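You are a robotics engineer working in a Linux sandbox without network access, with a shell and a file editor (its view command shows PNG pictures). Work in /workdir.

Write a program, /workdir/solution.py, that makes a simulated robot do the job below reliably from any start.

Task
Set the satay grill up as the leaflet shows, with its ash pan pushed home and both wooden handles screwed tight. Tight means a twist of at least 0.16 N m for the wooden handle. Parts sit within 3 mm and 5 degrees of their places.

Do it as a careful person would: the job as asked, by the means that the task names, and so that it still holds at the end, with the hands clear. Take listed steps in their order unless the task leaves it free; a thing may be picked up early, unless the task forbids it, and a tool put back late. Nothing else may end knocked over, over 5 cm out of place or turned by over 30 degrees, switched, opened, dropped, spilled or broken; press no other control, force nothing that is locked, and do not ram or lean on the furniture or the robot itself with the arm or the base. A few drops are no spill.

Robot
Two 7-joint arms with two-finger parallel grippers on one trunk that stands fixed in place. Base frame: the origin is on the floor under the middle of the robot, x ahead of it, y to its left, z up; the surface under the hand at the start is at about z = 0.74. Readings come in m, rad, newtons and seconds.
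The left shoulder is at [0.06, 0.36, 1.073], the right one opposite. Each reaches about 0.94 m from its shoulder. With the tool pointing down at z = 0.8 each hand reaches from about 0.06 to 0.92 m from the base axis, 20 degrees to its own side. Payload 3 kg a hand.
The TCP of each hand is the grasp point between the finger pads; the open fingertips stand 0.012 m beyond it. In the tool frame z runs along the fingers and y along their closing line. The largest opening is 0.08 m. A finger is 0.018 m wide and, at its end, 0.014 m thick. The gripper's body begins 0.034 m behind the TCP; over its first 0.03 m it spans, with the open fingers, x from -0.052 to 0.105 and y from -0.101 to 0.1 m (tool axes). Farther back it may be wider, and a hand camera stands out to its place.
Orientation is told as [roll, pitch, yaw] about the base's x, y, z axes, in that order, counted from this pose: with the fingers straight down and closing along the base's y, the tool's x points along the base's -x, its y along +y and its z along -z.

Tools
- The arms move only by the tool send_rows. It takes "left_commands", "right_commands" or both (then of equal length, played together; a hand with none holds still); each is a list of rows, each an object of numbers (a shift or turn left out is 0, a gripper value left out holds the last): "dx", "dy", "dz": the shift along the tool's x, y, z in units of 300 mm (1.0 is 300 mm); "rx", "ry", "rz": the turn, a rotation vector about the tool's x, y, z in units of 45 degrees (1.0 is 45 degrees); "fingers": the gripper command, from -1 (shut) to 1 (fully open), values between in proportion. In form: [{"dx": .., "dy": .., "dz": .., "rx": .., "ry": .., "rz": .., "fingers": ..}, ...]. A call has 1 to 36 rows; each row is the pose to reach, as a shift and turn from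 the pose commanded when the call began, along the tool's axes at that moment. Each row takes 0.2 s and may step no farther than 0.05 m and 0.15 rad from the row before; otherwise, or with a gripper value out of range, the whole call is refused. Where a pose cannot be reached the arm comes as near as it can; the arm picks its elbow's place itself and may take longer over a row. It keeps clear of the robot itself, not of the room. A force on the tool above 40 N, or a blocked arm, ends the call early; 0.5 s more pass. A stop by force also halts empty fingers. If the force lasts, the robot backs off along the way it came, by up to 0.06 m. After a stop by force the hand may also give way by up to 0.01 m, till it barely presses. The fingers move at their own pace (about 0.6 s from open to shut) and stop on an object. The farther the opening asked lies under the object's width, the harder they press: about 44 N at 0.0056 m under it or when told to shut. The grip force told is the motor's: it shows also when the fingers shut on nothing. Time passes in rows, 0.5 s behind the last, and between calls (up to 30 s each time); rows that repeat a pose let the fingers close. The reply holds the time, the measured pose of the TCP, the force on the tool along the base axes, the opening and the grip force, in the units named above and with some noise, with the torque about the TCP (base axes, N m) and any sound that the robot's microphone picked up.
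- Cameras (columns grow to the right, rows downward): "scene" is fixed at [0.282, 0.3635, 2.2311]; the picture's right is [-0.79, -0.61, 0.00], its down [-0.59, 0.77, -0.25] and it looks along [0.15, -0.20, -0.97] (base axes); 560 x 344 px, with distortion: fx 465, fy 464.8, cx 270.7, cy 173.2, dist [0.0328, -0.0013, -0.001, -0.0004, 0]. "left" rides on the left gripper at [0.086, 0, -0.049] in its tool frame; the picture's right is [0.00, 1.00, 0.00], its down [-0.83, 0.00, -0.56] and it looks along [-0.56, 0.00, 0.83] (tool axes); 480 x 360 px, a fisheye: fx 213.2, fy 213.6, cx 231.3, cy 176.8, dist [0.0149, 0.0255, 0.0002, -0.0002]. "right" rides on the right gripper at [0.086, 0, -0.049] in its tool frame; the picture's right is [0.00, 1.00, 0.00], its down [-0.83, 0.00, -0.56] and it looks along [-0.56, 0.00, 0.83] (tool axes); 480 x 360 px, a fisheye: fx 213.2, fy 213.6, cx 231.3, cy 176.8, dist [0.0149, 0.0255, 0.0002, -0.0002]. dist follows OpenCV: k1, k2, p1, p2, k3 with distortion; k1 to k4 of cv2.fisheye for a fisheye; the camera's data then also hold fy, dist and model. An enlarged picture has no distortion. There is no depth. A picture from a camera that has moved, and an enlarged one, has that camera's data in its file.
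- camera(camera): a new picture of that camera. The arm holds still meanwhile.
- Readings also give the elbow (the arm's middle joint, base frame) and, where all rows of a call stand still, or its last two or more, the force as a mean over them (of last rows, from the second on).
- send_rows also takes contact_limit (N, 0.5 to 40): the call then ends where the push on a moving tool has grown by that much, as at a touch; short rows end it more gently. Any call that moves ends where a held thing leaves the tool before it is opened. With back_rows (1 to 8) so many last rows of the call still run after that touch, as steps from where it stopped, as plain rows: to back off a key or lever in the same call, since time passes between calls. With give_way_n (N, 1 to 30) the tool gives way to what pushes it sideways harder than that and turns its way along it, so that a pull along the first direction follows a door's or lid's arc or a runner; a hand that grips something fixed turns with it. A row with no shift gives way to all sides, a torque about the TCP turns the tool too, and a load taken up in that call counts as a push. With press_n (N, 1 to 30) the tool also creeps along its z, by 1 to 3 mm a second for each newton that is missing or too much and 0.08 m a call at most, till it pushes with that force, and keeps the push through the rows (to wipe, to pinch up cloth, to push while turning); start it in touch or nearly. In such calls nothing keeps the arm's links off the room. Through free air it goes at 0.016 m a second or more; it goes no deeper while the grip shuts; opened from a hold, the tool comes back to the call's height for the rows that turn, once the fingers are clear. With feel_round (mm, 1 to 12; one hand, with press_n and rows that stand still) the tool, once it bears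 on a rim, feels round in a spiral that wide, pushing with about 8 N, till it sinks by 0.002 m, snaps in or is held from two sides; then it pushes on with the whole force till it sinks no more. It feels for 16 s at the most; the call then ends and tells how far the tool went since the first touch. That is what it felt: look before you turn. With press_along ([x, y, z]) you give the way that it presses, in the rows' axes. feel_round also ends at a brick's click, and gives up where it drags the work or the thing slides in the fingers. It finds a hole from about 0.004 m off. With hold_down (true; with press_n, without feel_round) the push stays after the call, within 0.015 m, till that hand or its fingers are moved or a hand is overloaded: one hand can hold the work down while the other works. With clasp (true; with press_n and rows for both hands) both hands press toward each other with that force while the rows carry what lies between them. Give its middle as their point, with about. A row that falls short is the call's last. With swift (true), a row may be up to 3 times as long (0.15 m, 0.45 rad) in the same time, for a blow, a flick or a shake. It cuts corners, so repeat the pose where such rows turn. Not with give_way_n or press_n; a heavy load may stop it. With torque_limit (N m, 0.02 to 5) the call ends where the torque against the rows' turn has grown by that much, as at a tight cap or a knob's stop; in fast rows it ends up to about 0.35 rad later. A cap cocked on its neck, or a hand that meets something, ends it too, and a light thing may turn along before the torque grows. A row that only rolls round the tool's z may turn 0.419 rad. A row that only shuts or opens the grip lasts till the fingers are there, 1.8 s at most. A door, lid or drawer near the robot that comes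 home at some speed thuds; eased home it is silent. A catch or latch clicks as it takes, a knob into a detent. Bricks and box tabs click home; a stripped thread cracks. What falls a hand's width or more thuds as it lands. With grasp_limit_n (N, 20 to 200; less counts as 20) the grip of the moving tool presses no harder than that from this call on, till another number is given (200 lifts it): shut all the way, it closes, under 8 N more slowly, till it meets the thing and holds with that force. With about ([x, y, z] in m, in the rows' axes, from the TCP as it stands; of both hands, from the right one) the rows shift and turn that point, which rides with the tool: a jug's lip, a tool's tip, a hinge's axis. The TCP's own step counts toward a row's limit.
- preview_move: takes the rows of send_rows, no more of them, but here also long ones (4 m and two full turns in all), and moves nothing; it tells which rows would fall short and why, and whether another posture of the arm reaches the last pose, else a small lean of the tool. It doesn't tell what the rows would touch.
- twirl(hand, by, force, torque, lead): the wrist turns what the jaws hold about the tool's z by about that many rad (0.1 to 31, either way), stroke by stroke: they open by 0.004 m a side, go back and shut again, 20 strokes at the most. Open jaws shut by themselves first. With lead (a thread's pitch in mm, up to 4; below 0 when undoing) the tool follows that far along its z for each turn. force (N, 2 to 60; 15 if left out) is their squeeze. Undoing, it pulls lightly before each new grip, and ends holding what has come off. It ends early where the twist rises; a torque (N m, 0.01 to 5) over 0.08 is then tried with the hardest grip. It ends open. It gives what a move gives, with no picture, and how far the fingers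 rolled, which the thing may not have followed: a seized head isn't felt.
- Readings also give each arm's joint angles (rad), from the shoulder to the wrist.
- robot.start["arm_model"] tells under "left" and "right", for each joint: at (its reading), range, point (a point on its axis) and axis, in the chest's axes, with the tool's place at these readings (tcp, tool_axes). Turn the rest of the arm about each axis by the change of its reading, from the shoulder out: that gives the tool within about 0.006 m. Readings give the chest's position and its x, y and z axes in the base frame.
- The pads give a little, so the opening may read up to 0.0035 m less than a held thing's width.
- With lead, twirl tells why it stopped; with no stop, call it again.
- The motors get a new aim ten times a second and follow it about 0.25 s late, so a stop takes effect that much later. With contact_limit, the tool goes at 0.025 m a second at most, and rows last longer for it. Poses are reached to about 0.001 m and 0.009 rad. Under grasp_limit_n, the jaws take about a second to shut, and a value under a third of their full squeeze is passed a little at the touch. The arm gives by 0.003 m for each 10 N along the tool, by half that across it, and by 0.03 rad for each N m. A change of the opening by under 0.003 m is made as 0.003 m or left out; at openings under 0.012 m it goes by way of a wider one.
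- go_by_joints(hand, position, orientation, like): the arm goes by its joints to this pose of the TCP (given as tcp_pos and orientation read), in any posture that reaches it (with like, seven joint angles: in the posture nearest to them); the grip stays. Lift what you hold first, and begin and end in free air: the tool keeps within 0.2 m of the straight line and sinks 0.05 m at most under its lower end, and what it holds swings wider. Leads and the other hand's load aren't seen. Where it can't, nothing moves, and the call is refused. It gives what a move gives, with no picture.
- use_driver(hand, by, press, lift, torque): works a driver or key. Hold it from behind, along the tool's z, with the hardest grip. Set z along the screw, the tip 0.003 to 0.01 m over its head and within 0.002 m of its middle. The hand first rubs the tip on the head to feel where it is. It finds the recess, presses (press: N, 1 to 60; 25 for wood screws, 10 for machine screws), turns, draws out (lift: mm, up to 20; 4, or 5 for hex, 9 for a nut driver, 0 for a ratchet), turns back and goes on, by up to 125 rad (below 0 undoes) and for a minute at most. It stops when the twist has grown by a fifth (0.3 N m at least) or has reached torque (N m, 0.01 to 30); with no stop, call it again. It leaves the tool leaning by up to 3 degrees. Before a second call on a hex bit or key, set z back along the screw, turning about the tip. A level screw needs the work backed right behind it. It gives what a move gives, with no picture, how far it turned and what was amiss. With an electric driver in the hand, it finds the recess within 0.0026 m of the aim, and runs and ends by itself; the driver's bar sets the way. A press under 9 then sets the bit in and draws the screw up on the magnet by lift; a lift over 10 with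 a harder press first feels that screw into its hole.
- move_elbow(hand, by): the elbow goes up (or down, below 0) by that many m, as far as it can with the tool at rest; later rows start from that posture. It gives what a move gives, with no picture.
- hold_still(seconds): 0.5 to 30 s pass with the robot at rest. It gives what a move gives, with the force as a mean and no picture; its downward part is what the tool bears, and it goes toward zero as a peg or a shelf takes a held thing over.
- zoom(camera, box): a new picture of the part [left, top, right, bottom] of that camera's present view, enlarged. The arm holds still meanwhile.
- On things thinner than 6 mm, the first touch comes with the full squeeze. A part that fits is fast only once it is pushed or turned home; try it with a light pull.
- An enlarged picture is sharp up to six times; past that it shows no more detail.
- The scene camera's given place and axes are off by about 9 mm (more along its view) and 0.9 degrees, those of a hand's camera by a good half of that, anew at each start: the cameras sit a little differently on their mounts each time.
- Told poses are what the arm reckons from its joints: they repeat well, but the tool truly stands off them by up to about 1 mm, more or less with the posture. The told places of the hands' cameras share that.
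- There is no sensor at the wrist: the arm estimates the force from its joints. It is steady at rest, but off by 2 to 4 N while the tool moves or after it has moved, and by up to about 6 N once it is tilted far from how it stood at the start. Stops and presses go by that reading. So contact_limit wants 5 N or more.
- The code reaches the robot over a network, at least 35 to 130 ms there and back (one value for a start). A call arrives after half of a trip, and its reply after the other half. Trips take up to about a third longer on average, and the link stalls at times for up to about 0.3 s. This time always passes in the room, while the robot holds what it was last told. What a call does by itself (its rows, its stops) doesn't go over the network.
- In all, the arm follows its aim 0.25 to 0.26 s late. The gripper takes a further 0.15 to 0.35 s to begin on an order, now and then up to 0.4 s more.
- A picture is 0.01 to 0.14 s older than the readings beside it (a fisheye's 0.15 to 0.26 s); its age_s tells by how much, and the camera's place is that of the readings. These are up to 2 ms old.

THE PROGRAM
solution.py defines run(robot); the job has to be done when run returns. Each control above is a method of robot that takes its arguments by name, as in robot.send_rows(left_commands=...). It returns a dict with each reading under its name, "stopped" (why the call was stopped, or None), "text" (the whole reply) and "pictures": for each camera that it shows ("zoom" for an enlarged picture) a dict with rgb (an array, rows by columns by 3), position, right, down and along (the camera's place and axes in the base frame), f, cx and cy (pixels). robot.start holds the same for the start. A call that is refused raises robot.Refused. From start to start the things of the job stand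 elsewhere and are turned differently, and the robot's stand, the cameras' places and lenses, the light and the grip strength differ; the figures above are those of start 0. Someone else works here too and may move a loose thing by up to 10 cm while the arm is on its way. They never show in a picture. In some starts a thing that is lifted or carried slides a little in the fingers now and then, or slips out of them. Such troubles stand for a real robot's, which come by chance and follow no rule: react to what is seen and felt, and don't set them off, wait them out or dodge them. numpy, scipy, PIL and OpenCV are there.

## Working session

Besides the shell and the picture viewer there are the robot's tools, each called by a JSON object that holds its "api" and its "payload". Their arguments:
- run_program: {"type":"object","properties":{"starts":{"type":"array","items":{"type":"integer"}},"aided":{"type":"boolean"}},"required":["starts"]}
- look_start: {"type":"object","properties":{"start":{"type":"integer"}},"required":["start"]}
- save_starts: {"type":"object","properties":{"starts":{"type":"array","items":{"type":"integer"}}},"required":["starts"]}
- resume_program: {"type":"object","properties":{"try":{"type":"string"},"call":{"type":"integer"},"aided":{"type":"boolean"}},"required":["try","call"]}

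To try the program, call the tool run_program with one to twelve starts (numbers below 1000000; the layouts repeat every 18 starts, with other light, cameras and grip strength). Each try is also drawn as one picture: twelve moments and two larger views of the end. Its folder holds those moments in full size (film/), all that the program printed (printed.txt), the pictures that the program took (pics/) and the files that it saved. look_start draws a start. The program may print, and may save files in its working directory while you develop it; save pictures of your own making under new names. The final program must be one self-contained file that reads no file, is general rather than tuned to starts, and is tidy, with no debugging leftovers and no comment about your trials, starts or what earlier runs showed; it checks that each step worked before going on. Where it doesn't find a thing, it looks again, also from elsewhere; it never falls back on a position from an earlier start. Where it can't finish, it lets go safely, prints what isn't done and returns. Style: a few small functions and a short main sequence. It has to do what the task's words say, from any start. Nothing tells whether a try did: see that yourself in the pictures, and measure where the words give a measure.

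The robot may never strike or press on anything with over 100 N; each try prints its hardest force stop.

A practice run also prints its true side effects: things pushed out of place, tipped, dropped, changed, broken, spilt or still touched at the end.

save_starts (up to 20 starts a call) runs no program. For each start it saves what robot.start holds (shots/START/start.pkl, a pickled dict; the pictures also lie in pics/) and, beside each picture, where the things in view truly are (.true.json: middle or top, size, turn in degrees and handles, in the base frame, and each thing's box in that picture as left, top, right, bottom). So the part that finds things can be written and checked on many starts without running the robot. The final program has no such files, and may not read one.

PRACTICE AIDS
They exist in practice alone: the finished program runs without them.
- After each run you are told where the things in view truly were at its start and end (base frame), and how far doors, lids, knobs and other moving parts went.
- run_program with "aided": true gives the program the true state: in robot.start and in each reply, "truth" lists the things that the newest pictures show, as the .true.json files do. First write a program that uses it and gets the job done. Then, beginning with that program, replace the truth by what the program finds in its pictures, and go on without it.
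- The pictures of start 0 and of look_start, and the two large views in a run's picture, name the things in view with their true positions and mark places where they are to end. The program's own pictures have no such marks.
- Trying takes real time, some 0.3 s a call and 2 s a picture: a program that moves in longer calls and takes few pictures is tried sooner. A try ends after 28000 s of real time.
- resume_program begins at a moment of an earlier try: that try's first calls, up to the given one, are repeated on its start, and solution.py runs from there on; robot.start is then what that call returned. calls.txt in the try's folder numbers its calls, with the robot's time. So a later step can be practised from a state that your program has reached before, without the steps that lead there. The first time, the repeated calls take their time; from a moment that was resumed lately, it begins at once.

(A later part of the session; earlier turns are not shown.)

```bash
cd /workdir && cat src/c_*.py src/d_*.py
```

```text
# ---------------------------------------------------------------- pictures

GAMMA = 2.2
FAR = 9


class View:
    """A picture from an arm's camera, and the hand that may hide things in it."""

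    def __init__(self, picture, arm):
        self.picture, self.arm, self.told = picture, arm, camera_pose(picture)
        self.hand, self.correction = (arm.hand, arm.pose), np.eye(4)
        self.image = cv2.GaussianBlur((picture["rgb"].astype(np.float32) + 25) ** GAMMA, (0, 0), 0.7)
        self.grain = np.median(steps_in(np.log(self.image))) + 0.01

    @property
    def pose(self):
        return self.correction @ self.told @ self.arm.mount_error

    def pixels(self, points):
        return project(self.picture, points)

    def trace(self, shape, pose, shown):
        """The pixels of some of a shape's edge points (pose: camera frame), and the edges' directions there."""
        pixels, ahead = (self.pixels(apply(pose, points.astype(pose.dtype)[shown]))
                         for points in (shape.points, shape.points + 0.5 * MM * shape.tangents))
        return pixels, unit(ahead - pixels)

    def inside(self, pixels):
        height, width = self.image.shape[:2]
        framed = ((pixels > 3) & (pixels < (width - 4, height - 4))).all(-1)
        return framed & (norm(pixels - (self.picture["cx"], self.picture["cy"]), axis=-1) < 1.12 * self.picture["f"])

    def sample(self, image, pixels):
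        pixels = pixels.astype(np.float32)
        return cv2.remap(image, pixels, None, cv2.INTER_LINEAR, borderMode=cv2.BORDER_REPLICATE)

    def hidden(self, points, blocks):
        """Whether each point (camera frame) lies behind one of the given shapes."""
        result = np.zeros(len(points), bool)
        for shape, pose in blocks:
            into = inv(pose) @ self.pose
            result |= shape.hides(apply(into, points), into[:3, 3], 1 * MM)
        return result

    def depths(self, shape, pose, reach):
        """How far off the shape is at each pixel, grown by about that much."""
        points, image = apply(inv(self.pose) @ pose, shape.cloud), np.full(self.image.shape[:2], FAR, np.float32)
        points = points[np.argsort(-norm(points, axis=1))]
        points = points[points[:, 2] > 0.025]
        for (u, v), depth in zip(self.pixels(points).round().astype(int), norm(points, axis=1)):
            cv2.circle(image, (u, v), round(reach * self.picture["f"] / depth), depth, -1)
        return image


def camera_pose(picture):
    pose = shift(*picture["position"])
    axes = np.c_[picture["right"], picture["down"], picture["along"]]
    pose[:3, :3] = Rotation.from_matrix(axes).as_matrix()
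    return pose


def project(picture, points):
    """The pixels of points that are given in the camera's frame, in a fisheye or an enlarged picture."""
    angle = np.arctan2(norm(points[..., :2], axis=-1, keepdims=True), points[..., 2:])
    if "dist" in picture:
        radius = angle * (1 + sum(k * angle ** (2 * i + 2) for i, k in enumerate(picture["dist"])))
    else:
        radius = np.tan(angle.clip(max=1.5))
    return unit(points[..., :2]) * radius * (picture["f"], picture.get("fy", picture["f"])) + (picture["cx"], picture["cy"])


def steps_in(colours):
    return norm(colours[:, 2:] - colours[:, :-2], axis=2)


def edges_across(view, pixels, along, reach):
    """The edges on a line across each pixel: their ratings from 0 to 1 and their exact offsets."""
    line = pixels[:, None] + np.arange(-reach - 1, reach + 2)[:, None] * along[:, None, ::-1] * (1, -1)
    colours = sum(view.sample(view.image, line + k * along[:, None]) for k in (-2, 0, 2))
    step, contrast = steps_in(colours), steps_in(np.log(colours)) / view.grain
    left, right = np.roll(step, 1, 1), np.roll(step, -1, 1)
    peak = (step > left) & (step >= right)
    peak[:, [0, -1]] = False
    offsets = np.where(peak, (right - left) / (2 * (2 * step - left - right) + 1e-6), 0)
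    return peak * contrast ** 2 / (contrast ** 2 + 14), offsets + np.arange(-reach, reach + 1)


def measure(shape, view, placing, blocks, x, reach):
    """For each edge point that shows: the edges across it, and how many pixels it moves
    across per unit of each unknown."""
    pose = placing(x, view)
    shown = shape.outline(inv(pose)[:3, 3])
    shown = shown[view.inside(view.pixels(apply(pose, shape.points[shown])))]
    shown = shown[~view.hidden(apply(pose, shape.points[shown]), blocks)]
    if not len(shown):
        return np.zeros((0, 2 * reach + 1)), np.zeros((0, 2 * reach + 1)), np.zeros((0, len(x)))
    points, (pixels, along) = shape.points[shown], view.trace(shape, pose, shown)
    moves = [view.pixels(apply(placing(x + step, view), points)) - pixels for step in np.eye(len(x)) * 0.01]
    return *edges_across(view, pixels, along, reach), (moves * along[:, ::-1] * (1, -1)).sum(-1).T / 0.01


def search_edges(peaks, slopes):
    """A shrinking random search for the change of the unknowns that meets the most edges."""
    random, size, reach = np.random.default_rng(0), slopes.shape[1], peaks.shape[1] // 2
    mean, spread = np.zeros(size), np.eye(size)
    rows = np.arange(len(peaks))
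    for _ in range(10):
        width = np.sqrt(((slopes @ spread) * slopes).sum(1).mean())
        smooth = gaussian_filter1d(peaks, max(0.7, width / 6), axis=1, mode="constant")
        tries = np.vstack([mean, random.multivariate_normal(mean, spread, 500)])
        columns = np.clip((tries @ slopes.T).round().astype(int) + reach, 0, 2 * reach)
        best = tries[np.argsort(-smooth[rows, columns].mean(1))[:25]]
        mean, spread = best[:8].mean(0), 0.7 * np.cov(best.T) + 0.2 * spread
    return mean


def fit(sights, size):
    """Fits shapes to the edges in pictures. A sight is a shape, a view, placing(x, view) and what
    may hide the shape. The placing is the shape's pose in the camera's frame for unknowns x, each
    expected within about 1. Gives x and the share of the edges that were found."""
    x, share = np.zeros(size), 0.0
    for reach, width in [(60, None), (6, 2.0), (5, 1.2), (4, 0.8), (4, 0.8)]:
        peaks, offsets, slopes = map(np.vstack, zip(*(measure(*sight, x, reach) for sight in sights)))
        if len(peaks) < 12:
            return x, 0.0
        if width is None:
            few = slice(None, None, 1 + len(peaks) // 1200)
            x = search_edges(peaks[few], slopes[few])
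            continue
        change = np.zeros(size)
        for _ in range(6):
            weights = peaks * np.exp(-0.5 * ((offsets - (slopes @ change)[:, None]) / width) ** 2)
            normal = slopes.T @ (slopes * weights.sum(1)[:, None]) + 4 * np.eye(size)
            change = np.linalg.solve(normal, slopes.T @ (weights * offsets).sum(1) - 4 * x)
        x, share = x + change, (weights.max(1) > 0.25).mean()
    return x, share


def fit_pose(shape, pose, views, axes, spread, blocks=()):
    """Fits a pose that may be off by about the spread: mm along and degrees about the axes."""
    free = np.diag(spread * MM_AND_DEG)[np.array(spread) > 0]

    def moved(x):
        return axes @ nudge(x @ free) @ inv(axes) @ pose

    def placing(x, view):
        return inv(view.pose) @ moved(x)

    x, share = fit([(shape, view, placing, [view.hand, *blocks]) for view in views], len(free))
    return moved(x), share


# ---------------------------------------------------------------- finding things

TABLE = 0.74
CELL = 3 * MM
CORNER = np.array([0.15, -0.85])
CELLS = CORNER + CELL * np.indices((360, 620)).transpose(1, 2, 0)
MARGINS = (2, 5, 9, 14)
CROWDING = np.array([np.inf, 3, 1, 0.3, 0])
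SEEN, GLIMPSED = 0.45, 0.25


@dataclass(eq=False)
class Thing:
    """A thing and its pose; seat is its place in the grill's frame once it is fitted."""
    kind: Kind
    pose: np.ndarray
    seat: np.ndarray = None

    @property
    def body(self):
        return self.kind.shape, self.pose

    @property
    def middle(self):
        return apply(self.pose, self.kind.shape.middle)[0]


def on_table(pose):
    return flat(*pose[:2, 3], TABLE, yaw_of(pose))


def ramp(values, start, end):
    return np.clip((values - start) / (end - start), 0, 1)


def plane_at(height, cells=CELLS):
    return np.dstack([cells, np.full(cells.shape[:2], TABLE + height * MM)])


def colours_in(view):
    """How much each pixel looks like each stuff, judged against the table's own colour."""
    light = np.log(cv2.GaussianBlur(view.picture["rgb"].astype(np.float32), (0, 0), 0.8) + 8)
    tint = light - light[..., 1:2] * np.float32([1, 0, 1])
    if view.arm.table_tint is None:
        pixels = view.pixels(apply(inv(view.pose), plane_at(0)[110:240:3, 110:490:3]))
        view.arm.table_tint = np.median(view.sample(tint, pixels)[view.inside(pixels)], 0)
    red, bright, blue = (tint - view.arm.table_tint).transpose(2, 0, 1)
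    colours = {"table": ramp(blue, 0.22, 0.1) * ramp(abs(red), 0.16, 0.08),
               "wood": ramp(red + blue / 4, 0.09, 0.17) * ramp(red, -0.02, 0.06),
               "blue": ramp(blue - red, 0.75, 0.95) * ramp(blue, 0.45, 0.6)}
    colours["metal"] = 1 - sum(colours.values()).clip(max=1)
    colours["dark"] = colours["metal"] * ramp(bright, -0.6, -1.0)
    colours["any"] = 1 - colours["table"]
    return colours


def footprint(shape, pose):
    """The cells that the shape covers, in a square with the pose's place in its middle."""
    half = int(norm(apply(pose, shape.cloud)[:, :2], axis=1).max() / CELL) + 6
    image = np.zeros((8 * half + 4, 8 * half + 4), np.float32)
    for solid in shape.solids:
        corners = (apply(pose, solid)[:, 1::-1] / CELL + half + 0.5) * 4
        cv2.fillConvexPoly(image, cv2.convexHull(corners.astype(np.int32)), 1)
    return cv2.resize(image, None, fx=0.25, fy=0.25, interpolation=cv2.INTER_AREA)


def disc(radius):
    return cv2.getStructuringElement(cv2.MORPH_ELLIPSE, (2 * radius + 1, 2 * radius + 1))


def values_at(grid, points, step=CELL):
    cells = ((points[..., :2] - CORNER) / step).astype(int)
    return grid.take(np.ravel_multi_index(cells.T, grid.shape, mode="clip")).T


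class Relief:
    """The heights of things on a millimetre grid, grown by several margins."""

    def __init__(self, things, heaps):
        heights = np.zeros(3 * np.array(heaps.shape), np.uint16)
        solids = [apply(thing.pose, solid) for thing in things for solid in thing.kind.shape.solids]
        for solid in sorted(solids, key=lambda solid: solid[:, 2].max()):
            corners = ((solid[:, :2] - CORNER) / MM).round().astype(np.int32)[:, ::-1]
            cv2.fillConvexPoly(heights, cv2.convexHull(corners), round((solid[:, 2].max() - TABLE) / MM))
        heights = np.maximum(heights, heaps.astype(np.uint16).repeat(3, 0).repeat(3, 1))
        self.floors = []
        for margin, more in zip(MARGINS, np.diff(MARGINS, prepend=0)):
            heights = cv2.dilate(heights, disc(more))
            self.floors.append(np.where(heights > 0, heights + margin, 3))

    def crowding(self, cloud, poses, over=0.0):
        """How much speaks against each pose of the points; without end where they would touch."""
        poses = (shift(*-CORNER, over - TABLE) @ np.reshape(poses, (-1, 4, 4)) / MM).astype(np.float32)
        result = np.zeros(len(poses))
        for i, pose in enumerate(poses):
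            x, y, z = pose[:3, :3] @ cloud.T.astype(np.float32) + pose[:3, 3:]
            cells = np.ravel_multi_index((x.astype(int), y.astype(int)), self.floors[0].shape, mode="clip")
            result[i] = CROWDING[sum((z >= floor.take(cells)).all() for floor in self.floors)]
        return result

    def dropped(self, cloud, poses):
        """The poses, each lowered or raised till the points just bear on something."""
        points = apply(poses, cloud)
        floors = values_at(self.floors[0], points, MM) - MARGINS[0]
        poses[:, 2, 3] += (TABLE + floors * MM - points[..., 2]).max(1)
        return poses


def scattered(shape, poses, random, slide, tilt, yaw):
    """Each pose shifted and turned about the shape's middle at random, by about that much."""
    noise = random.normal(size=(len(poses), 6)) * np.c_[slide, slide, slide, tilt, tilt, yaw]
    turns = Rotation.from_rotvec(noise[:, 3:] * (0, 0, 1)) * Rotation.from_rotvec(noise[:, 3:] * (1, 1, 0))
    moved = poses.copy()
    moved[:, :3, :3] = turns.as_matrix() @ poses[:, :3, :3]
    moved[:, :3, 3] += noise[:, :3] + (poses - moved)[:, :3, :3] @ shape.middle
    return moved


@cache
def outlines(shape):
    """Directions all round a shape, and some of the edge points that show from each."""
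    directions = Rotation.create_group("I").apply(unit(np.array([0.13, 0.31, 0.94])))
    shown = [shape.outline(shape.middle + 0.4 * direction) for direction in directions]
    return directions, np.array([some[np.linspace(0, len(some) - 1, 48).astype(int)] for some in shown])


class Clues:
    """What a view shows beside the things that are struck out: colours, edges, and how far it is free.
    An edge is a vector at twice its angle, so that it does not matter which of its sides is brighter."""

    def __init__(self, view):
        self.view, self.colours = view, colours_in(view)
        self.free = FAR * view.inside(np.indices(view.image.shape[1::-1]).T).astype(np.float32, order="C")
        light = np.log(view.image) / np.float32(4 * view.grain)
        squares = ((cv2.Sobel(light, -1, 1, 0) + 1j * cv2.Sobel(light, -1, 0, 1)) ** 2).sum(2)
        self.edges = np.dstack([squares.real, squares.imag]) / (abs(squares)[..., None] + 14)
        self.strike(*view.hand, [], 8 * MM)

    def strike(self, shape, pose, blocks, reach=4 * MM):
        placed = inv(self.view.pose) @ pose
        shown = shape.outline(inv(placed)[:3, 3])
        shown = shown[~self.view.hidden(apply(placed, shape.points[shown]), blocks)]
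        pixels, along = self.view.trace(shape, placed, shown)
        cv2.polylines(self.edges, np.stack([pixels - along, pixels + along], 1).round().astype(np.int32), False, 0, 3)
        self.free = np.minimum(self.free, self.view.depths(shape, pose, reach))

    def match(self, kind, poses, blur):
        """How well the view agrees with a thing at each of the poses."""
        view, shape, placed = self.view, kind.shape, (inv(self.view.pose) @ poses).astype(np.float32)
        directions, shown = outlines(shape)
        shown = shown[((inv(placed)[:, :3, 3] - shape.middle) @ directions.T).argmax(1)]
        pixels, along = view.trace(shape, placed, shown)
        seen = norm(apply(placed, shape.points[shown]), axis=2) < view.sample(self.free, pixels) + 8 * MM
        x, y = np.moveaxis(along, 2, 0)
        edges = dot(view.sample(cv2.GaussianBlur(self.edges, (0, 0), blur), pixels), np.dstack([y * y - x * x, -2 * x * y]))
        stuff = view.sample(self.colours[kind.colour], 0.7 * pixels + 0.3 * pixels.mean(1, keepdims=True))
        return (seen * edges[..., 0]).mean(1) * (0.1 + (seen * stuff).sum(1) / (seen.sum(1) + 1))


class Overview:
    """The table as many views show it. What is known is struck out, and earlier heaps are left aside."""

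    def __init__(self, views, heaps):
        self.views, self.clues, self.known = views, [Clues(view) for view in views], []
        bare = cv2.erode((self.level(0, "table")[0] > 0.6).astype(np.uint8), disc(2))
        patches = cv2.findContours(bare, cv2.RETR_EXTERNAL, cv2.CHAIN_APPROX_SIMPLE)[0]
        outline = np.vstack([patch for patch in patches if cv2.contourArea(patch) > max(map(cv2.contourArea, patches)) / 6])
        self.top = cv2.fillConvexPoly(0 * bare, cv2.boxPoints(cv2.minAreaRect(outline)).astype(np.int32), 1)
        self.open = cv2.erode(self.top * (heaps == 0), disc(2), borderValue=0)

    def strike(self, *things):
        self.known += things
        for thing, clues in product(things, self.clues):
            clues.strike(*thing.body, [other.body for other in things if other is not thing])

    def level(self, height, *colours):
        """For each cell at that height: the share of the views that show each colour there."""
        points, sums = plane_at(height), 0
        for view, clues in zip(self.views, self.clues):
            near, mask = apply(inv(view.pose), points).astype(np.float32), np.float32(clues.free == FAR)
            layers = np.dstack([mask * clues.colours[colour] for colour in colours] + [mask])
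            weight = ramp(norm(near, axis=-1, keepdims=True), 0.85, 0.35) ** 2
            sums = sums + weight * view.sample(layers, view.pixels(near))
        return ((sums[..., :-1] + 0.01) / (sums[..., -1:] + 0.02)).astype(np.float32).transpose(2, 0, 1)

    def match(self, kind, poses, blur=1):
        """How well the five most telling views agree with a thing at each of the poses."""
        points = apply(poses, kind.shape.sketch[::4])
        clear = (values_at(self.open, points) * (points[..., 2] > TABLE - 4 * MM)).mean(1)
        return clear * np.sort([clues.match(kind, poses, blur) for clues in self.clues], 0)[-5:].mean(0).clip(0)

    def guesses(self, kind, count):
        """For each way to rest: where the footprint best matches the kind's colour, with table round it."""
        stuff, table = self.level(kind.height, kind.colour, "table")
        stuff, table = stuff ** 3 * self.open, np.maximum(1 - (1 - table) ** 3, 1 - self.top)
        for rest in kind.rests:
            poses = [turn(z=yaw * DEG) @ rest for yaw in range(0, kind.period_on(rest), 3)]
            scores = []
            for pose in poses:
                inner = footprint(kind.shape, pose)
                rim = cv2.dilate(inner, disc(4)) - cv2.dilate(inner, disc(1))
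                scores.append(cv2.filter2D(stuff, -1, inner / inner.sum()) * cv2.filter2D(table, -1, rim / rim.sum()))
            best, which = np.max(scores, 0), np.argmax(scores, 0)
            for _ in range(count):
                i, j = np.unravel_index(best.argmax(), best.shape)
                yield shift(*CELLS[i, j], TABLE) @ poses[which[i, j]], best[i, j]
                cv2.circle(best, (j, i), 25 if kind is GRILL else 7, 0, -1)

    def accept(self, kind, fits, least):
        """Strikes out the best of the fits, if it is rated that well."""
        ratings = [share * self.match(kind, pose[None])[0] ** 0.5 * (1 + pose[2, 2] * (kind is POT) / 20) for pose, share in fits]
        if max(ratings, default=0) > least:
            self.strike(Thing(kind, kind.upright(fits[np.argmax(ratings)][0])))

    def find_on_table(self, kind, least=0.4):
        fits = []
        for pose, score in self.guesses(kind, 3):
            for guess in (pose, reversed_end_for_end(kind, pose))[:1 + (kind.period_on(pose) == 360)]:
                fitted, share = fit_resting(kind, guess, self.views, self.known)
                fits.append((fitted, share * score ** 0.5))
        self.accept(kind, fits, least)

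    def find_shield_in_block(self):
        blocks = [thing.body for thing in self.known]
        self.accept(SHIELD, [fit_pose(SHIELD.shape, pose @ place(0, 0, 8), self.views, pose, (15, 1, 0, 0, 0, 0.5), blocks)
                             for shape, pose in blocks if shape is BLOCK.shape], 0.3)

    def candidates(self, kind, hints):
        """Drops the shape in many ways round the hints, and breeds the poses that match best."""
        random, shape, count = np.random.default_rng(), kind.shape, 30000
        starts = [*hints, *(on_table(hint) @ rest for hint in hints for rest in kind.rests)]
        sizes = np.exp(random.uniform(np.log([5 * MM, DEG, 2 * DEG]), np.log([0.12, 1.6, 2]), (count, 3)))
        poses = scattered(shape, random.choice(starts, count), random, *sizes.T)
        poses = np.vstack([hints, Relief(self.known, 0 * self.open).dropped(shape.sketch, poses)])
        scores = self.match(kind, poses, 3)
        for kept, size, blur in [(400, 10, 3), (200, 7, 2.5), (100, 6, 2), (50, 4, 1.5), (25, 3, 1), (10, 2, 1)]:
            sizes = np.tile(np.linspace(0, size * MM, 6000 // kept), kept)
            poses = poses[np.argsort(-scores)[:kept]].repeat(6000 // kept, 0)
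            poses = scattered(shape, poses, random, sizes, sizes / shape.radius, sizes / shape.radius)
            scores = self.match(kind, poses, blur).reshape(kept, -1)
            poses, scores = poses.reshape(kept, -1, 4, 4)[range(kept), scores.argmax(1)], scores.max(1)
        return [*poses, *hints]

    def find_anywhere(self, kind, hints):
        """Seeks a thing in any pose, such as one that has fallen onto something."""
        hints, blocks = hints + [guess for guess, _ in self.guesses(kind, 1)], [thing.body for thing in self.known]
        self.accept(kind, [fit_freely(kind, pose, self.views, blocks, 2) for pose in self.candidates(kind, hints)], 0.2)

    def heaps(self):
        """Heights (mm) to keep over the other things on the table. They may rise toward the back;
        the widest one, the leaflet, does so steeply."""
        table = self.level(0, "table")[0]
        doubtful, covered = (cv2.morphologyEx(self.top * (table < limit), cv2.MORPH_OPEN, disc(3)) for limit in (0.55, 0.25))
        labels = cv2.connectedComponents(doubtful)[1] * covered
        outlines = [cv2.convexHull(cv2.findNonZero(np.uint8(labels == label))) for label in np.unique(labels)[1:]]
        heights = np.zeros(table.shape)
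        for rank, outline in enumerate(sorted(outlines, key=lambda outline: -np.ptp(outline[..., 0]))):
            inside = cv2.fillConvexPoly(0 * covered, outline, 1)
            depth = inside.cumsum(0) * CELL / MM
            heights = np.maximum(heights, inside * (25 + 0.4 * depth if rank else 12 + 2 * depth))
        return heights.clip(max=280)


def reversed_end_for_end(kind, pose):
    pivot = shift(*apply(pose, kind.shape.cloud).mean(0))
    return pivot @ turn(z=PI) @ inv(pivot) @ pose


def fit_resting(kind, pose, views, others, slack=4):
    """Fits a thing that keeps its height and may be off by some millimetres."""
    spread = (slack, slack, 0, 0, 0, (kind.period_on(pose) > 1) * min(8, slack * MM / kind.shape.radius / DEG))
    axes = shift(*apply(pose, kind.shape.middle)[0])
    return fit_pose(kind.shape, pose, views, axes, spread, [other.body for other in others])


def fit_freely(kind, pose, views, blocks, slack):
    """Fits a thing that may be off by about that many millimetres, in any direction."""
    degrees = min(2 * slack, slack * MM / kind.shape.radius / DEG)
    spread = (slack, slack, slack, degrees, degrees, degrees * (kind.spin > 30))
    return fit_pose(kind.shape, pose, views, pose @ shift(*kind.shape.middle), spread, blocks)


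def calibrate(views, grill):
    """Fits the grill and the open fingertips together with how each camera sits on its hand."""
    arms = list(dict.fromkeys(view.arm for view in views))
    spreads = np.array([(4, 4, 1, 0, 0, 1.5)] + [(3.5, 3.5, 6, 0.35, 0.35, 0.35)] * len(arms)) * MM_AND_DEG

    def poses(x):
        return [nudge(twist) for twist in x.reshape(-1, 6) * spreads]

    def tool_placing(x, view):
        return inv(view.arm.mount @ poses(x)[1 + arms.index(view.arm)])

    def grill_placing(x, view):
        return inv(view.told @ poses(x)[1 + arms.index(view.arm)]) @ grill @ poses(x)[0]

    x, share = fit([(GRILL.shape, view, grill_placing, [view.hand]) for view in views]
                   + [(FINGERTIPS, view, tool_placing, []) for view in views], spreads.size)
    change, *errors = poses(x)
    return on_table(grill @ change), share, dict(zip(arms, errors))
```

```bash
cd /workdir && cat src/e_*.py src/f_*.py
```

```text
# ---------------------------------------------------------------- arms

SHOULDER = np.array([0.06, 0.36, 1.073])
UPPER_ARM, FOREARM, WRIST_OFFSET, WRIST_TO_TCP = 0.3266, 0.3928, 0.088, 0.207
HAND_BALLS = np.array([(0, -60, -70), (0, 60, -70), (60, 0, -70), (0, 0, -140), (0, 0, -200), (0, 0, -260)]) * MM
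BALL_RADIUS = 0.058


def angle_about(axis, a, b):
    return np.arctan2(dot(np.cross(a, b), axis), dot(a, b))


class Posture:
    """About how an arm stands at each of many tool poses, with its elbow on top: its joints,
    balls that cover it, and its slack (under 0: out of reach; 1: at ease)."""

    def __init__(self, side, tools):
        shoulder, along, up = SHOULDER * (1, side, 1), tools[..., :3, 2], np.array([0, 0, 1])
        wrist = flange = tools[..., :3, 3] - WRIST_TO_TCP * along - shoulder
        for _ in range(5):
            span, ahead = norm(wrist, axis=-1, keepdims=True), unit(wrist * (1, 1, 0))
            rise = np.arcsin(wrist[..., 2:] / span)
            at_shoulder, at_wrist = (np.arccos(np.clip((a * a + span * span - b * b) / (2 * a * span), -1, 1))
                                     for a, b in ((UPPER_ARM, FOREARM), (FOREARM, UPPER_ARM)))
            pitch, across = rise - at_wrist - 0.212, np.cross(up, ahead)
            forearm = np.cos(pitch) * ahead + np.sin(pitch) * up
            hinge = np.cross(forearm, along) + 0.8 * (across - dot(across, along) * along)
            out = np.cross(along, unit(hinge))
            wrist = flange - WRIST_OFFSET * out
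        roll, bend = angle_about(forearm, across, hinge), angle_about(unit(hinge), forearm, along)
        twist = (side * angle_about(-along, out, -tools[..., :3, 0]) + 1.25 * PI) % (2 * PI) - PI
        self.joints = np.concatenate([
            -side * np.arctan2(ahead[..., 1:2], ahead[..., :1]), 1.315 - rise - at_shoulder, 0 * span,
            0.467 + at_shoulder + at_wrist, -side * roll, bend, twist - PI / 4], -1)
        self.slack = np.concatenate([
            (0.706 - span) / 0.03, (2.2 - abs(roll)) / 0.6, (bend + 0.45) / 0.3, (2.75 - abs(twist)) / 0.5,
            (norm(hinge, axis=-1, keepdims=True) - 0.3) / 0.3], -1).min(-1).clip(max=1)
        elbow = UPPER_ARM * (np.cos(rise + at_shoulder) * ahead + np.sin(rise + at_shoulder) * up)
        links = np.stack([shoulder + elbow + t * (wrist - elbow) for t in np.linspace(0, 1, 7)], -2)
        self.span = span[..., 0]
        self.balls = np.concatenate([links, apply(tools, HAND_BALLS)], -2)


def apart(balls, others):
    """How far one arm stays from the other."""
    return norm(balls[..., None, :] - others[..., None, :, :], axis=-1).min((-1, -2)) - 2 * BALL_RADIUS


def straight(a, b, step=0.035, swing=0.11):
    distance, angle = gap(a, b)
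    return between(a, b, int(max(distance / step, angle / swing)) + 1)


def sweep(a, b, long_way=False):
    """Poses on the straight way from a to b that turn about the vertical and lean evenly."""
    ends = []
    for pose in (a, b):
        w, x, y, z = Rotation.from_matrix((pose @ DOWN)[:3, :3]).as_quat(scalar_first=True)
        yaw = 2 * np.arctan2(z, w)
        ends.append(np.r_[pose[:3, 3], yaw, twist_of(turn(z=-yaw) @ pose @ DOWN)[3:5]])
    change = ends[1] - ends[0]
    change[3] = (change[3] + PI) % (2 * PI) - PI
    change[3] -= long_way * np.sign(change[3]) * 2 * PI
    count = int(max(norm(change[:3]) / 0.035, norm(change[3:]) / 0.11)) + 1
    steps = (ends[0] + change * i / count for i in range(1, count + 1))
    return [flat(*step[:4]) @ turn(*step[4:]) @ DOWN for step in steps]


def row(move):
    twist = twist_of(move) / ([0.3] * 3 + [PI / 4] * 3)
    return dict(zip(("dx", "dy", "dz", "rx", "ry", "rz"), map(float, twist)))


class Link:
    """The robot's controls, with its newest readings."""

    def __init__(self, robot):
        self.robot, self.readings = robot, dict(robot.start)

    def call(self, control, **arguments):
        try:
            reply = getattr(self.robot, control)(**arguments)
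        except self.robot.Refused as refusal:
            raise Trouble(f"the robot refused {control}: {refusal}") from None
        self.readings.update(reply)
        return reply

    def drive(self, paths, opening=None, **options):
        """Leads each arm through its poses. Tells why the move was stopped, if it was."""
        fingers = {} if opening is None else {"fingers": opening / 0.04 - 1}
        paths = {arm: [*path, path[-1]] for arm, path in paths.items()}
        for first in range(0, max(map(len, paths.values())), 36):
            commands = {f"{arm.name}_commands": [row(inv(arm.pose) @ pose) | fingers for pose in path[first:first + 36]]
                        for arm, path in paths.items()}
            stopped = self.call("send_rows", **commands, **options)["stopped"]
            if stopped:
                return stopped
        return None


class Arm:
    """One arm with its gripper and its camera."""

    def __init__(self, link, name, side):
        self.link, self.name, self.side = link, name, side
        self.parked = flat(0.48, 0.03 + side * 0.6, 1.04, -side * 1.15) @ DOWN @ turn(y=-0.35)
        self.parked_balls = self.posture(self.parked).balls
        self.picture = link.readings["pictures"][name]
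        self.mount, self.mount_error = inv(self.pose) @ camera_pose(self.picture), np.eye(4)
        self.table_tint = None
        self.load = None        # the thing between the fingers
        self.held = None        # ... its pose in the tool's frame
        self.taken_at = None    # ... and where it was picked up
        self.mishaps = []       # the poses at which a step went wrong

    def reading(self, key):
        return self.link.readings[f"{self.name}_{key}"]

    @property
    def pose(self):
        pose = shift(*self.reading("tcp_pos"))
        pose[:3, :3] = Rotation.from_euler("xyz", self.reading("orientation")).as_matrix()
        return pose @ DOWN

    @property
    def hand(self):
        return hand_shape(2 * round(self.reading("opening") / (2 * MM)))

    @property
    def cloud(self):
        """Points on the hand and on its load, in the tool's frame."""
        load = [apply(self.held, self.load.kind.shape.cloud)] if self.load else []
        return np.vstack([self.hand.cloud, *load])

    @property
    def balls(self):
        return self.posture(self.pose).balls

    def posture(self, tools):
        return Posture(self.side, np.asarray(tools))

    def look(self):
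        return View(self.link.call("camera", camera=self.name)["pictures"][self.name], self)

    def zoom(self, points):
        """An enlarged picture of the points."""
        pixels = project(self.picture, apply(inv(self.pose @ self.mount), points))
        middle, half = (pixels.min(0) + pixels.max(0)) / 2, np.clip(np.ptp(pixels, axis=0).max() / 2, 40, 170)
        middle = middle.clip(half, np.array(self.picture["rgb"].shape[1::-1]) - half)
        frame = [round(edge) for edge in (*middle - half, *middle + half)]
        return View(self.link.call("zoom", camera=self.name, box=frame)["pictures"]["zoom"], self)

    def follow(self, path, opening=None, **options):
        stopped = self.link.drive({self: path}, opening, **options)
        distance, angle = gap(self.pose, path[-1])
        if stopped or distance > 0.012 or angle > 0.06:
            raise Trouble(f"the {self.name} hand did not get where it was sent ({stopped})")

    def settle(self, target):
        """Goes straight to a near pose and takes out what is left of the error."""
        for _ in range(3):
            self.follow(straight(self.pose, target, 0.015), contact_limit=15)
            distance, angle = gap(self.pose, target)
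            if distance < 0.6 * MM and angle < 0.35 * DEG:
                return

    def feel(self, target, within):
        """Goes slowly toward a pose till it is there or touches; tells whether it came within that many mm.
        The force reading is rough, so it tries twice. Without a touch, a stretched arm may lag a little more."""
        for _ in range(2):
            touched = self.link.drive({self: straight(self.pose, target, 0.004)}, contact_limit=10)
            if gap(self.pose, target)[0] < (within if touched else within + 2) * MM:
                return True
        return False

    def lift_elbow(self):
        if self.balls[0, 2] - self.reading("elbow")[2] > 0.025:
            self.link.call("move_elbow", hand=self.name, by=0.2)

    def untwist(self):
        """Brings the joints back, if the shoulder has turned over. The hand has to be in free air."""
        joints = self.posture(self.pose).joints
        if abs(joints - self.reading("joint angles")).max() > 1.5:
            self.link.call("go_by_joints", hand=self.name, position=self.reading("tcp_pos"),
                           orientation=self.reading("orientation"), like=joints.tolist())

    def grip(self, opening):
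        self.link.call("send_rows", **{f"{self.name}_commands": [{"fingers": opening / 0.04 - 1}]})
        return self.reading("opening")


# ---------------------------------------------------------------- planning

HOVER = shift(z=0.06)
RELAY_COST = 5


def raised(pose, height):
    return shift(z=max(0, height - pose[2, 3])) @ pose


def before(tool, distance):
    """The pose from which open fingers come down to the tool's pose without sweeping sideways."""
    across, along = tool[:3, 1], tool[:3, 2]
    return shift(*distance * unit((0, 0, 1) - across[2] * across - across[2] ** 2 * along)) @ tool


def find_way(arm, start, target, relief, cloud, other, lowest=0.06):
    """The lowest way for the hand and its load that keeps clear of all and of the other arm."""
    if relief.crowding(cloud, target) == np.inf:
        return None
    for height, long_way in product(TABLE + np.arange(lowest, 0.32, 0.025), (False, True)):
        a, b = raised(start, height), raised(target, height)
        across = [a, *sweep(a, b, long_way)]
        if relief.crowding(cloud, [a, b]).max() > 0.3:
            continue
        path = [*straight(start, a), *across, b, *straight(b, target)]
        posture = arm.posture(path)
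        smooth = abs(np.diff(posture.joints, axis=0)).max() < 0.6
        if (smooth and posture.slack[1:].min() > min(0, posture.slack[0]) and apart(posture.balls, other).min() > 0.025
                and relief.crowding(cloud, across).max() <= 0.3):
            return path
    return None


@dataclass
class Move:
    """One hand takes a thing from one pose to another, which may be its seat."""
    thing: Thing
    arm: Arm
    grasp: Grasp
    start: np.ndarray
    end: np.ndarray
    seat: np.ndarray = None


class World:
    """What is known of the table, and what the arms can do there."""

    def __init__(self, link):
        self.link, self.arms = link, [Arm(link, "left", 1), Arm(link, "right", -1)]
        self.things, self.heaps, self.top = [], np.zeros(CELLS.shape[:2]), None
        self.fallen = []    # the things that slipped, each at the pose where it left the fingers
        self.variations = cycle([(0, 0.03, 0), (-0.03, 0.07, 0), (-0.02, -0.01, 0.02)])

    def all(self, kind):
        return [thing for thing in self.things if thing.kind is kind]

    @property
    def grill(self):
        return self.all(GRILL)[0]

    def loose(self, kind):
        return [thing for thing in self.all(kind) if thing.seat is None]

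    def free_seats(self, kind):
        taken = [thing.seat for thing in self.all(kind)]
        return [seat for seat in kind.seats if not any(seat is other for other in taken)]

    def hints(self, kind):
        """The poses round which to seek a thing of that kind."""
        return ([thing.pose for thing in self.loose(kind) + self.fallen if thing.kind is kind]
                + [self.grill.pose @ seat for seat in self.free_seats(kind)])

    def whole_grill(self):
        return [thing for thing in self.things if thing.kind is GRILL or thing.seat is not None]

    def strays(self):
        """The loose things that lie in the grill, on it or against it."""
        floors = Relief(self.whole_grill(), 0 * self.heaps).floors[0]
        clouds = {thing: apply(thing.pose, thing.kind.shape.cloud) for kind in LEAFLET_ORDER for thing in self.loose(kind)}
        return [thing for thing, cloud in clouds.items() if (values_at(floors, cloud[cloud[:, 2] > TABLE + 0.05], MM) > 30).any()]

    def put_grill(self, pose):
        change = pose @ inv(self.grill.pose)
        for thing in self.whole_grill():
            thing.pose = change @ thing.pose

    def others(self, *things):
        return [thing for thing in self.things if thing not in things]

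    def blocks(self, thing):
        """What may hide a thing from a camera."""
        loads = {arm.load: arm.pose @ arm.held for arm in self.arms if arm.load}
        bodies = [(other.kind.shape, loads.get(other, other.pose)) for other in self.others(thing)]
        return bodies + [(arm.hand, arm.pose) for arm in self.arms]

    def relief(self, *without):
        return Relief(self.others(*without), self.heaps)

    def other_arm(self, arm):
        return self.arms[arm is self.arms[0]]

    def strain(self, arm, tools):
        """How much speaks against each pose for the arm; without end where it is out of reach."""
        posture = arm.posture(tools)
        fine = (posture.slack > 0.1) & (apart(posture.balls, self.other_arm(arm).parked_balls) > 0.03)
        failed = sum(abs(tools - pose).max((-1, -2)) < 0.08 for pose in arm.mishaps)
        return np.where(fine, 3 * (1 - posture.slack) ** 2 + posture.span ** 2 + 2 * failed, np.inf)

    def holds(self, kind, poses, relief, approach=HOVER, taking=False):
        """What speaks against holding a thing, by arm, pose, spin and grasp."""
        total = np.full((2, len(poses), len(kind.spins), len(kind.grasps)), np.inf)
        for grasp, costs in zip(kind.grasps, np.moveaxis(total, -1, 0)):
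            hand, tools = hand_shape(grasp.opening), np.array(poses)[:, None] @ kind.spins @ (grasp.taking if taking else grasp.pose)
            worth = apply(tools, np.vstack(hand.solids))[..., 2].min(-1) > TABLE + 3 * MM
            for arm, cost in zip(self.arms, costs):
                cost[worth] = np.maximum(self.strain(arm, tools[worth]), self.strain(arm, approach @ tools[worth]))
            worth = np.isfinite(costs).any(0)
            costs[:, worth] += grasp.cost + relief.crowding(hand.cloud, tools[worth])
        return total

    def seat_holds(self, kind, seat, relief):
        entry = self.grill.pose @ place(*kind.entry) @ inv(self.grill.pose)
        costs = self.holds(kind, [self.grill.pose @ seat], relief, entry)
        if kind is HANDLE:
            costs[..., 1:] = np.inf
        return costs

    def supports(self, cloud, poses):
        return values_at(cv2.erode(self.top, disc(5)), apply(poses, cloud[::10])).all(1)

    def spots(self, kind, relief):
        """Free places where a thing can be put down for a while."""
        turned = [turn(z=yaw * DEG) @ rest for rest in kind.rests for yaw in range(0, kind.period_on(rest), 30)]
        poses = np.array([shift(x, y, TABLE) @ pose for x in np.arange(0.4, 0.85, 0.05)
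                          for y in np.arange(-0.5, 0.6, 0.05) for pose in turned]).reshape(-1, 4, 4)
        poses = poses[self.supports(kind.shape.cloud, poses)]
        return list(poses[relief.crowding(kind.shape.cloud, poses, 4 * MM) == 0])

    def workable(self, thing, relief, starts, ends, poses, seats):
        """The best pair of holds between which there is a way, as a move with its cost."""
        kind = thing.kind
        total = starts[:, :, :, None, :] + ends[:, :, None, :, :]
        order = np.argsort(total, axis=None)[:40]
        for a, p, first, last, g in zip(*np.unravel_index(order[np.isfinite(total.flat[order])], total.shape)):
            arm, grasp = self.arms[a], kind.grasps[g]
            move = Move(thing, arm, grasp, thing.pose @ kind.spins[first], poses[p] @ kind.spins[last], seats[p])
            cloud = np.vstack([hand_shape(round(grasp.width)).cloud, apply(inv(grasp.pose), kind.shape.cloud)])
            if find_way(arm, HOVER @ move.start @ grasp.pose, self.entry(move) @ grasp.pose, relief, cloud,
                        self.other_arm(arm).parked_balls):
                return total[a, p, first, last, g], move
        return np.inf, None

    def entry(self, move):
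        """The pose from which the thing goes straight to the move's end."""
        if move.seat is None:
            return shift(z=0.03) @ move.end
        return self.grill.pose @ place(*move.thing.kind.entry) @ inv(self.grill.pose) @ move.end

    def next_move(self, thing):
        """The move that takes a thing to a seat, or else to a spot on its way there."""
        kind, relief, seats = thing.kind, self.relief(thing), self.free_seats(thing.kind)
        starts = self.holds(kind, [thing.pose], relief, taking=True)
        ends = np.concatenate([self.seat_holds(kind, seat, relief) for seat in seats], 1)
        direct = self.workable(thing, relief, starts, ends, [self.grill.pose @ seat for seat in seats], seats)
        if direct[0] < 2 * RELAY_COST or not np.isfinite(starts).any():
            return direct
        spots = self.spots(kind, relief) + [self.grill.pose @ RING] * (kind is HANDLE and bool(self.free_seats(POT)))
        if not spots:
            return direct
        stops, onward = self.holds(kind, spots, relief), ends.min((1, 2), keepdims=True)
        for _ in range(2):
            rest = (stops + onward).min((0, 2, 3), keepdims=True) + RELAY_COST
            onward = np.minimum(onward, (stops + rest).min((1, 2), keepdims=True))
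        detour = norm(np.array(spots)[:, :2, 3] - self.grill.pose[:2, 3], axis=1)[:, None, None]
        relayed = self.workable(thing, relief, starts, stops + rest + detour, spots, [None] * len(spots))
        return min(direct, relayed, key=lambda found: found[0])

    def move_away(self, things, coming):
        """A move that takes the first thing that can be moved out of the way of what is coming."""
        points = np.vstack([apply(other.pose, other.kind.shape.cloud[::10]) for other in coming])
        for thing in things:
            kind, now, later = thing.kind, self.relief(thing), Relief(self.others(thing) + coming, self.heaps)
            if spots := [spot for spot in self.spots(kind, now) if gap(spot, thing.pose)[0] > 0.04]:
                room = cdist(np.array(spots)[:, :3, 3], points).min(1) - kind.shape.radius
                ends = self.holds(kind, spots, later) + 30 * (0.1 - room).clip(0)[:, None, None]
                starts = self.holds(kind, [thing.pose], now, taking=True)
                if move := self.workable(thing, now, starts, ends, spots, [None] * len(spots))[1]:
                    return move
        return None

    def plan_move(self, kind):
        """The best move toward a seat for a thing of that kind, or else one that makes room for it."""
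        strays = self.strays()
        if strays and strays[0].kind is not kind and (move := self.move_away(strays, [self.grill])):
            return move
        things = [thing for thing in strays if thing.kind is kind] or self.loose(kind)
        if move := min(map(self.next_move, things), key=lambda found: found[0])[1]:
            return move
        stuck = things[0]
        coming = [stuck] + [Thing(kind, self.grill.pose @ place(*kind.entry) @ seat) for seat in self.free_seats(kind)]
        room = apply(np.array([thing.pose for thing in coming]), kind.shape.cloud).reshape(-1, 3)
        gaps = {other: cdist(apply(other.pose, other.kind.shape.cloud[::5]), room).min()
                for later in LEAFLET_ORDER for other in self.loose(later) if other is not stuck}
        return self.move_away(sorted((other for other in gaps if gaps[other] < 0.1), key=gaps.get), coming)


# ---------------------------------------------------------------- planning to carry the grill

# Grips come in sets for opposite walls; either hand may take either set of a pair.
WALL_GRIPS = np.array([
    [Grasp(side * x, side * y, 100 + abs(tilt) / 10, 3, yaw, tilt).pose for yaw in yaws for tilt in (0, -30, 30)]
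    for x, y, yaws in [(138.5, 0, (90, -90))] + [(x, y, (0, 180)) for x in (70, 90) for y in (-50.5, 50.5)]
    for side in (1, -1)])
TILT_COSTS = np.array([0, 1, 1, 0, 1, 1])
CARRY_COST, UNWORKABLE = 6, 40


@dataclass
class Carry:
    """Both hands take the grill by opposite walls and carry it through these poses."""
    grips: list
    path: np.ndarray


def two_hand_costs(world, poses, relief):
    """What speaks against holding the grill: by pose, and by pair of walls, left grip and right grip."""
    hand, own = hand_shape(14).cloud, Relief(world.whole_grill(), 0 * world.heaps)
    fixed = own.crowding(hand, world.grill.pose @ WALL_GRIPS.reshape(-1, 4, 4)).reshape(-1, 6) + TILT_COSTS
    opposite = np.arange(len(WALL_GRIPS)) ^ 1
    postures, costs = [], []
    for arm, walls in zip(world.arms, (slice(None), opposite)):
        tools = poses[:, None, None] @ WALL_GRIPS[walls]
        postures.append(arm.posture(tools))
        cost = np.where(postures[-1].slack > 0.15, 3 * (1 - postures[-1].slack) ** 2 + fixed[walls], np.inf)
        cost[np.isfinite(cost)] += relief.crowding(hand[::2], tools[np.isfinite(cost)])
        costs.append(cost)
    (left, right), total = postures, costs[0][..., None] + costs[1][..., None, :]
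    pose, wall, a, b = fine = np.nonzero(np.isfinite(total))
    room = apart(left.balls[pose, wall, a], right.balls[pose, wall, b])
    total[fine] += np.where(room > 0.03, 60 * (0.06 - room).clip(0), np.inf)
    return total.reshape(len(poses), -1)


def plan_carry(world, start, end, relief):
    """The easiest carry between two poses, if there is one."""
    steps = np.array([start, *straight(start, end, 0.012, 0.05)])
    cloud = np.vstack([apply(inv(world.grill.pose) @ thing.pose, thing.kind.shape.cloud) for thing in world.whole_grill()])
    for lift in (0.015, 0.035, 0.06):
        path = shift(z=lift) @ steps
        if relief.crowding(cloud, path).max() <= 1:
            costs = two_hand_costs(world, np.array([start, *path[::3], end]), relief).max(0)
            wall, a, b = np.unravel_index(costs.argmin(), (len(WALL_GRIPS), 6, 6))
            return Carry([WALL_GRIPS[wall, a], WALL_GRIPS[wall ^ 1, b]], path) if costs.min() < np.inf else None
    return None


def free_grill_poses(world, yaws, step, relief):
    poses = np.array([flat(x, y, TABLE, yaw * DEG) for x in np.arange(0.5, 0.8, step)
                      for y in np.arange(-0.1, 0.26, step) for yaw in yaws])
    cloud = GRILL.shape.cloud
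    poses = poses[world.supports(cloud[cloud[:, 2] < 0.03], poses)]
    return poses[relief.crowding(cloud, poses, 4 * MM) <= 1]


def seat_costs(world, poses, kind, seat, relief):
    """For each pose of the grill: what speaks against fitting a thing there, with a plain grasp."""
    tools = np.array([seat @ spin @ grasp.pose for spin in kind.spins for grasp in kind.grasps if not grasp.cost])
    slack = np.max([arm.posture(poses[:, None] @ tools).slack for arm in world.arms], (0, 2))
    crowding = relief.crowding(kind.shape.cloud[::3], poses @ place(*kind.entry) @ seat)
    return (np.where(slack > 0.2, 3 * (1 - slack) ** 2, np.inf) + crowding).clip(max=UNWORKABLE)


def pick_costs(world, poses, thing, relief, grill):
    """For each pose of the grill: what speaks against picking a loose thing up."""
    kind, into = thing.kind, world.grill.pose @ inv(poses)
    costs, best = world.holds(kind, [thing.pose], relief, taking=True).min((0, 1)), np.full(len(poses), 1.0 * UNWORKABLE)
    for spin, grasp in zip(*np.unravel_index(np.argsort(costs, axis=None), costs.shape)):
        tool, hand = thing.pose @ kind.spins[spin] @ kind.grasps[grasp].taking, hand_shape(kind.grasps[grasp].opening)
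        low, worse = hand.cloud[apply(tool, hand.cloud)[:, 2] < TABLE + 0.15][::2], best > costs[spin, grasp]
        best[worse] = np.minimum(best[worse], costs[spin, grasp] + grill.crowding(low, into[worse] @ tool))
    return best + UNWORKABLE * (grill.crowding(kind.shape.cloud[::3], into @ thing.pose, 4 * MM) > 1)


def awkwardness(world, poses):
    """For each pose of the grill: what speaks against the free seats, and against each loose thing."""
    seats, picks, grill = np.zeros(len(poses)), {}, Relief(world.whole_grill(), 0 * world.heaps)
    for rank, kind in enumerate(LEAFLET_ORDER):
        later = Relief([thing for other in LEAFLET_ORDER[rank + 1:] for thing in world.loose(other)], world.heaps)
        seats += sum(seat_costs(world, poses, kind, seat, later) for seat in world.free_seats(kind))
        picks.update({thing: pick_costs(world, poses, thing, later, grill) for thing in world.loose(kind)})
    return seats, picks


def plan_grill(world):
    """The carries that bring the grill to where it is easiest to work on, and the things that it would hem in there."""
    here, relief = world.grill.pose, world.relief(*world.whole_grill())
    ends = np.array([here, *free_grill_poses(world, (-100, -90, -80), 0.015, relief)])
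    poses = np.array([*ends, *free_grill_poses(world, (-15, 0, 15, 90, 165, 180, 195), 0.03, relief)])
    seats, picks = awkwardness(world, ends)
    finish = seats + sum(picks.values()) + 5 * UNWORKABLE * (ends[:, 1, 0] > -0.8)
    if finish[0] < finish.min() + CARRY_COST:
        return [], []
    holds = two_hand_costs(world, poses, relief)
    legs = np.array([(hold + holds).min(1) for hold in holds]) / 2 + CARRY_COST
    legs += 10 * norm(poses[:, None, :2, 3] - poses[:, :2, 3], axis=2)
    legs[poses[:, :2, 0] @ poses[:, :2, 0].T < -0.3] = np.inf
    for _ in range(30):
        costs, previous = dijkstra(np.where(np.isfinite(legs), legs, 0), indices=0, return_predecessors=True)
        stop = last = np.argmin(costs[:len(ends)] + finish)
        carries = []
        while stop and (carry := plan_carry(world, poses[previous[stop]], poses[stop], relief)):
            carries.insert(0, carry)
            stop = previous[stop]
        if not stop:
            return carries, [thing for thing, cost in picks.items() if cost[last] >= UNWORKABLE > cost[0]]
        legs[previous[stop], stop] = np.inf
    return [], []
```

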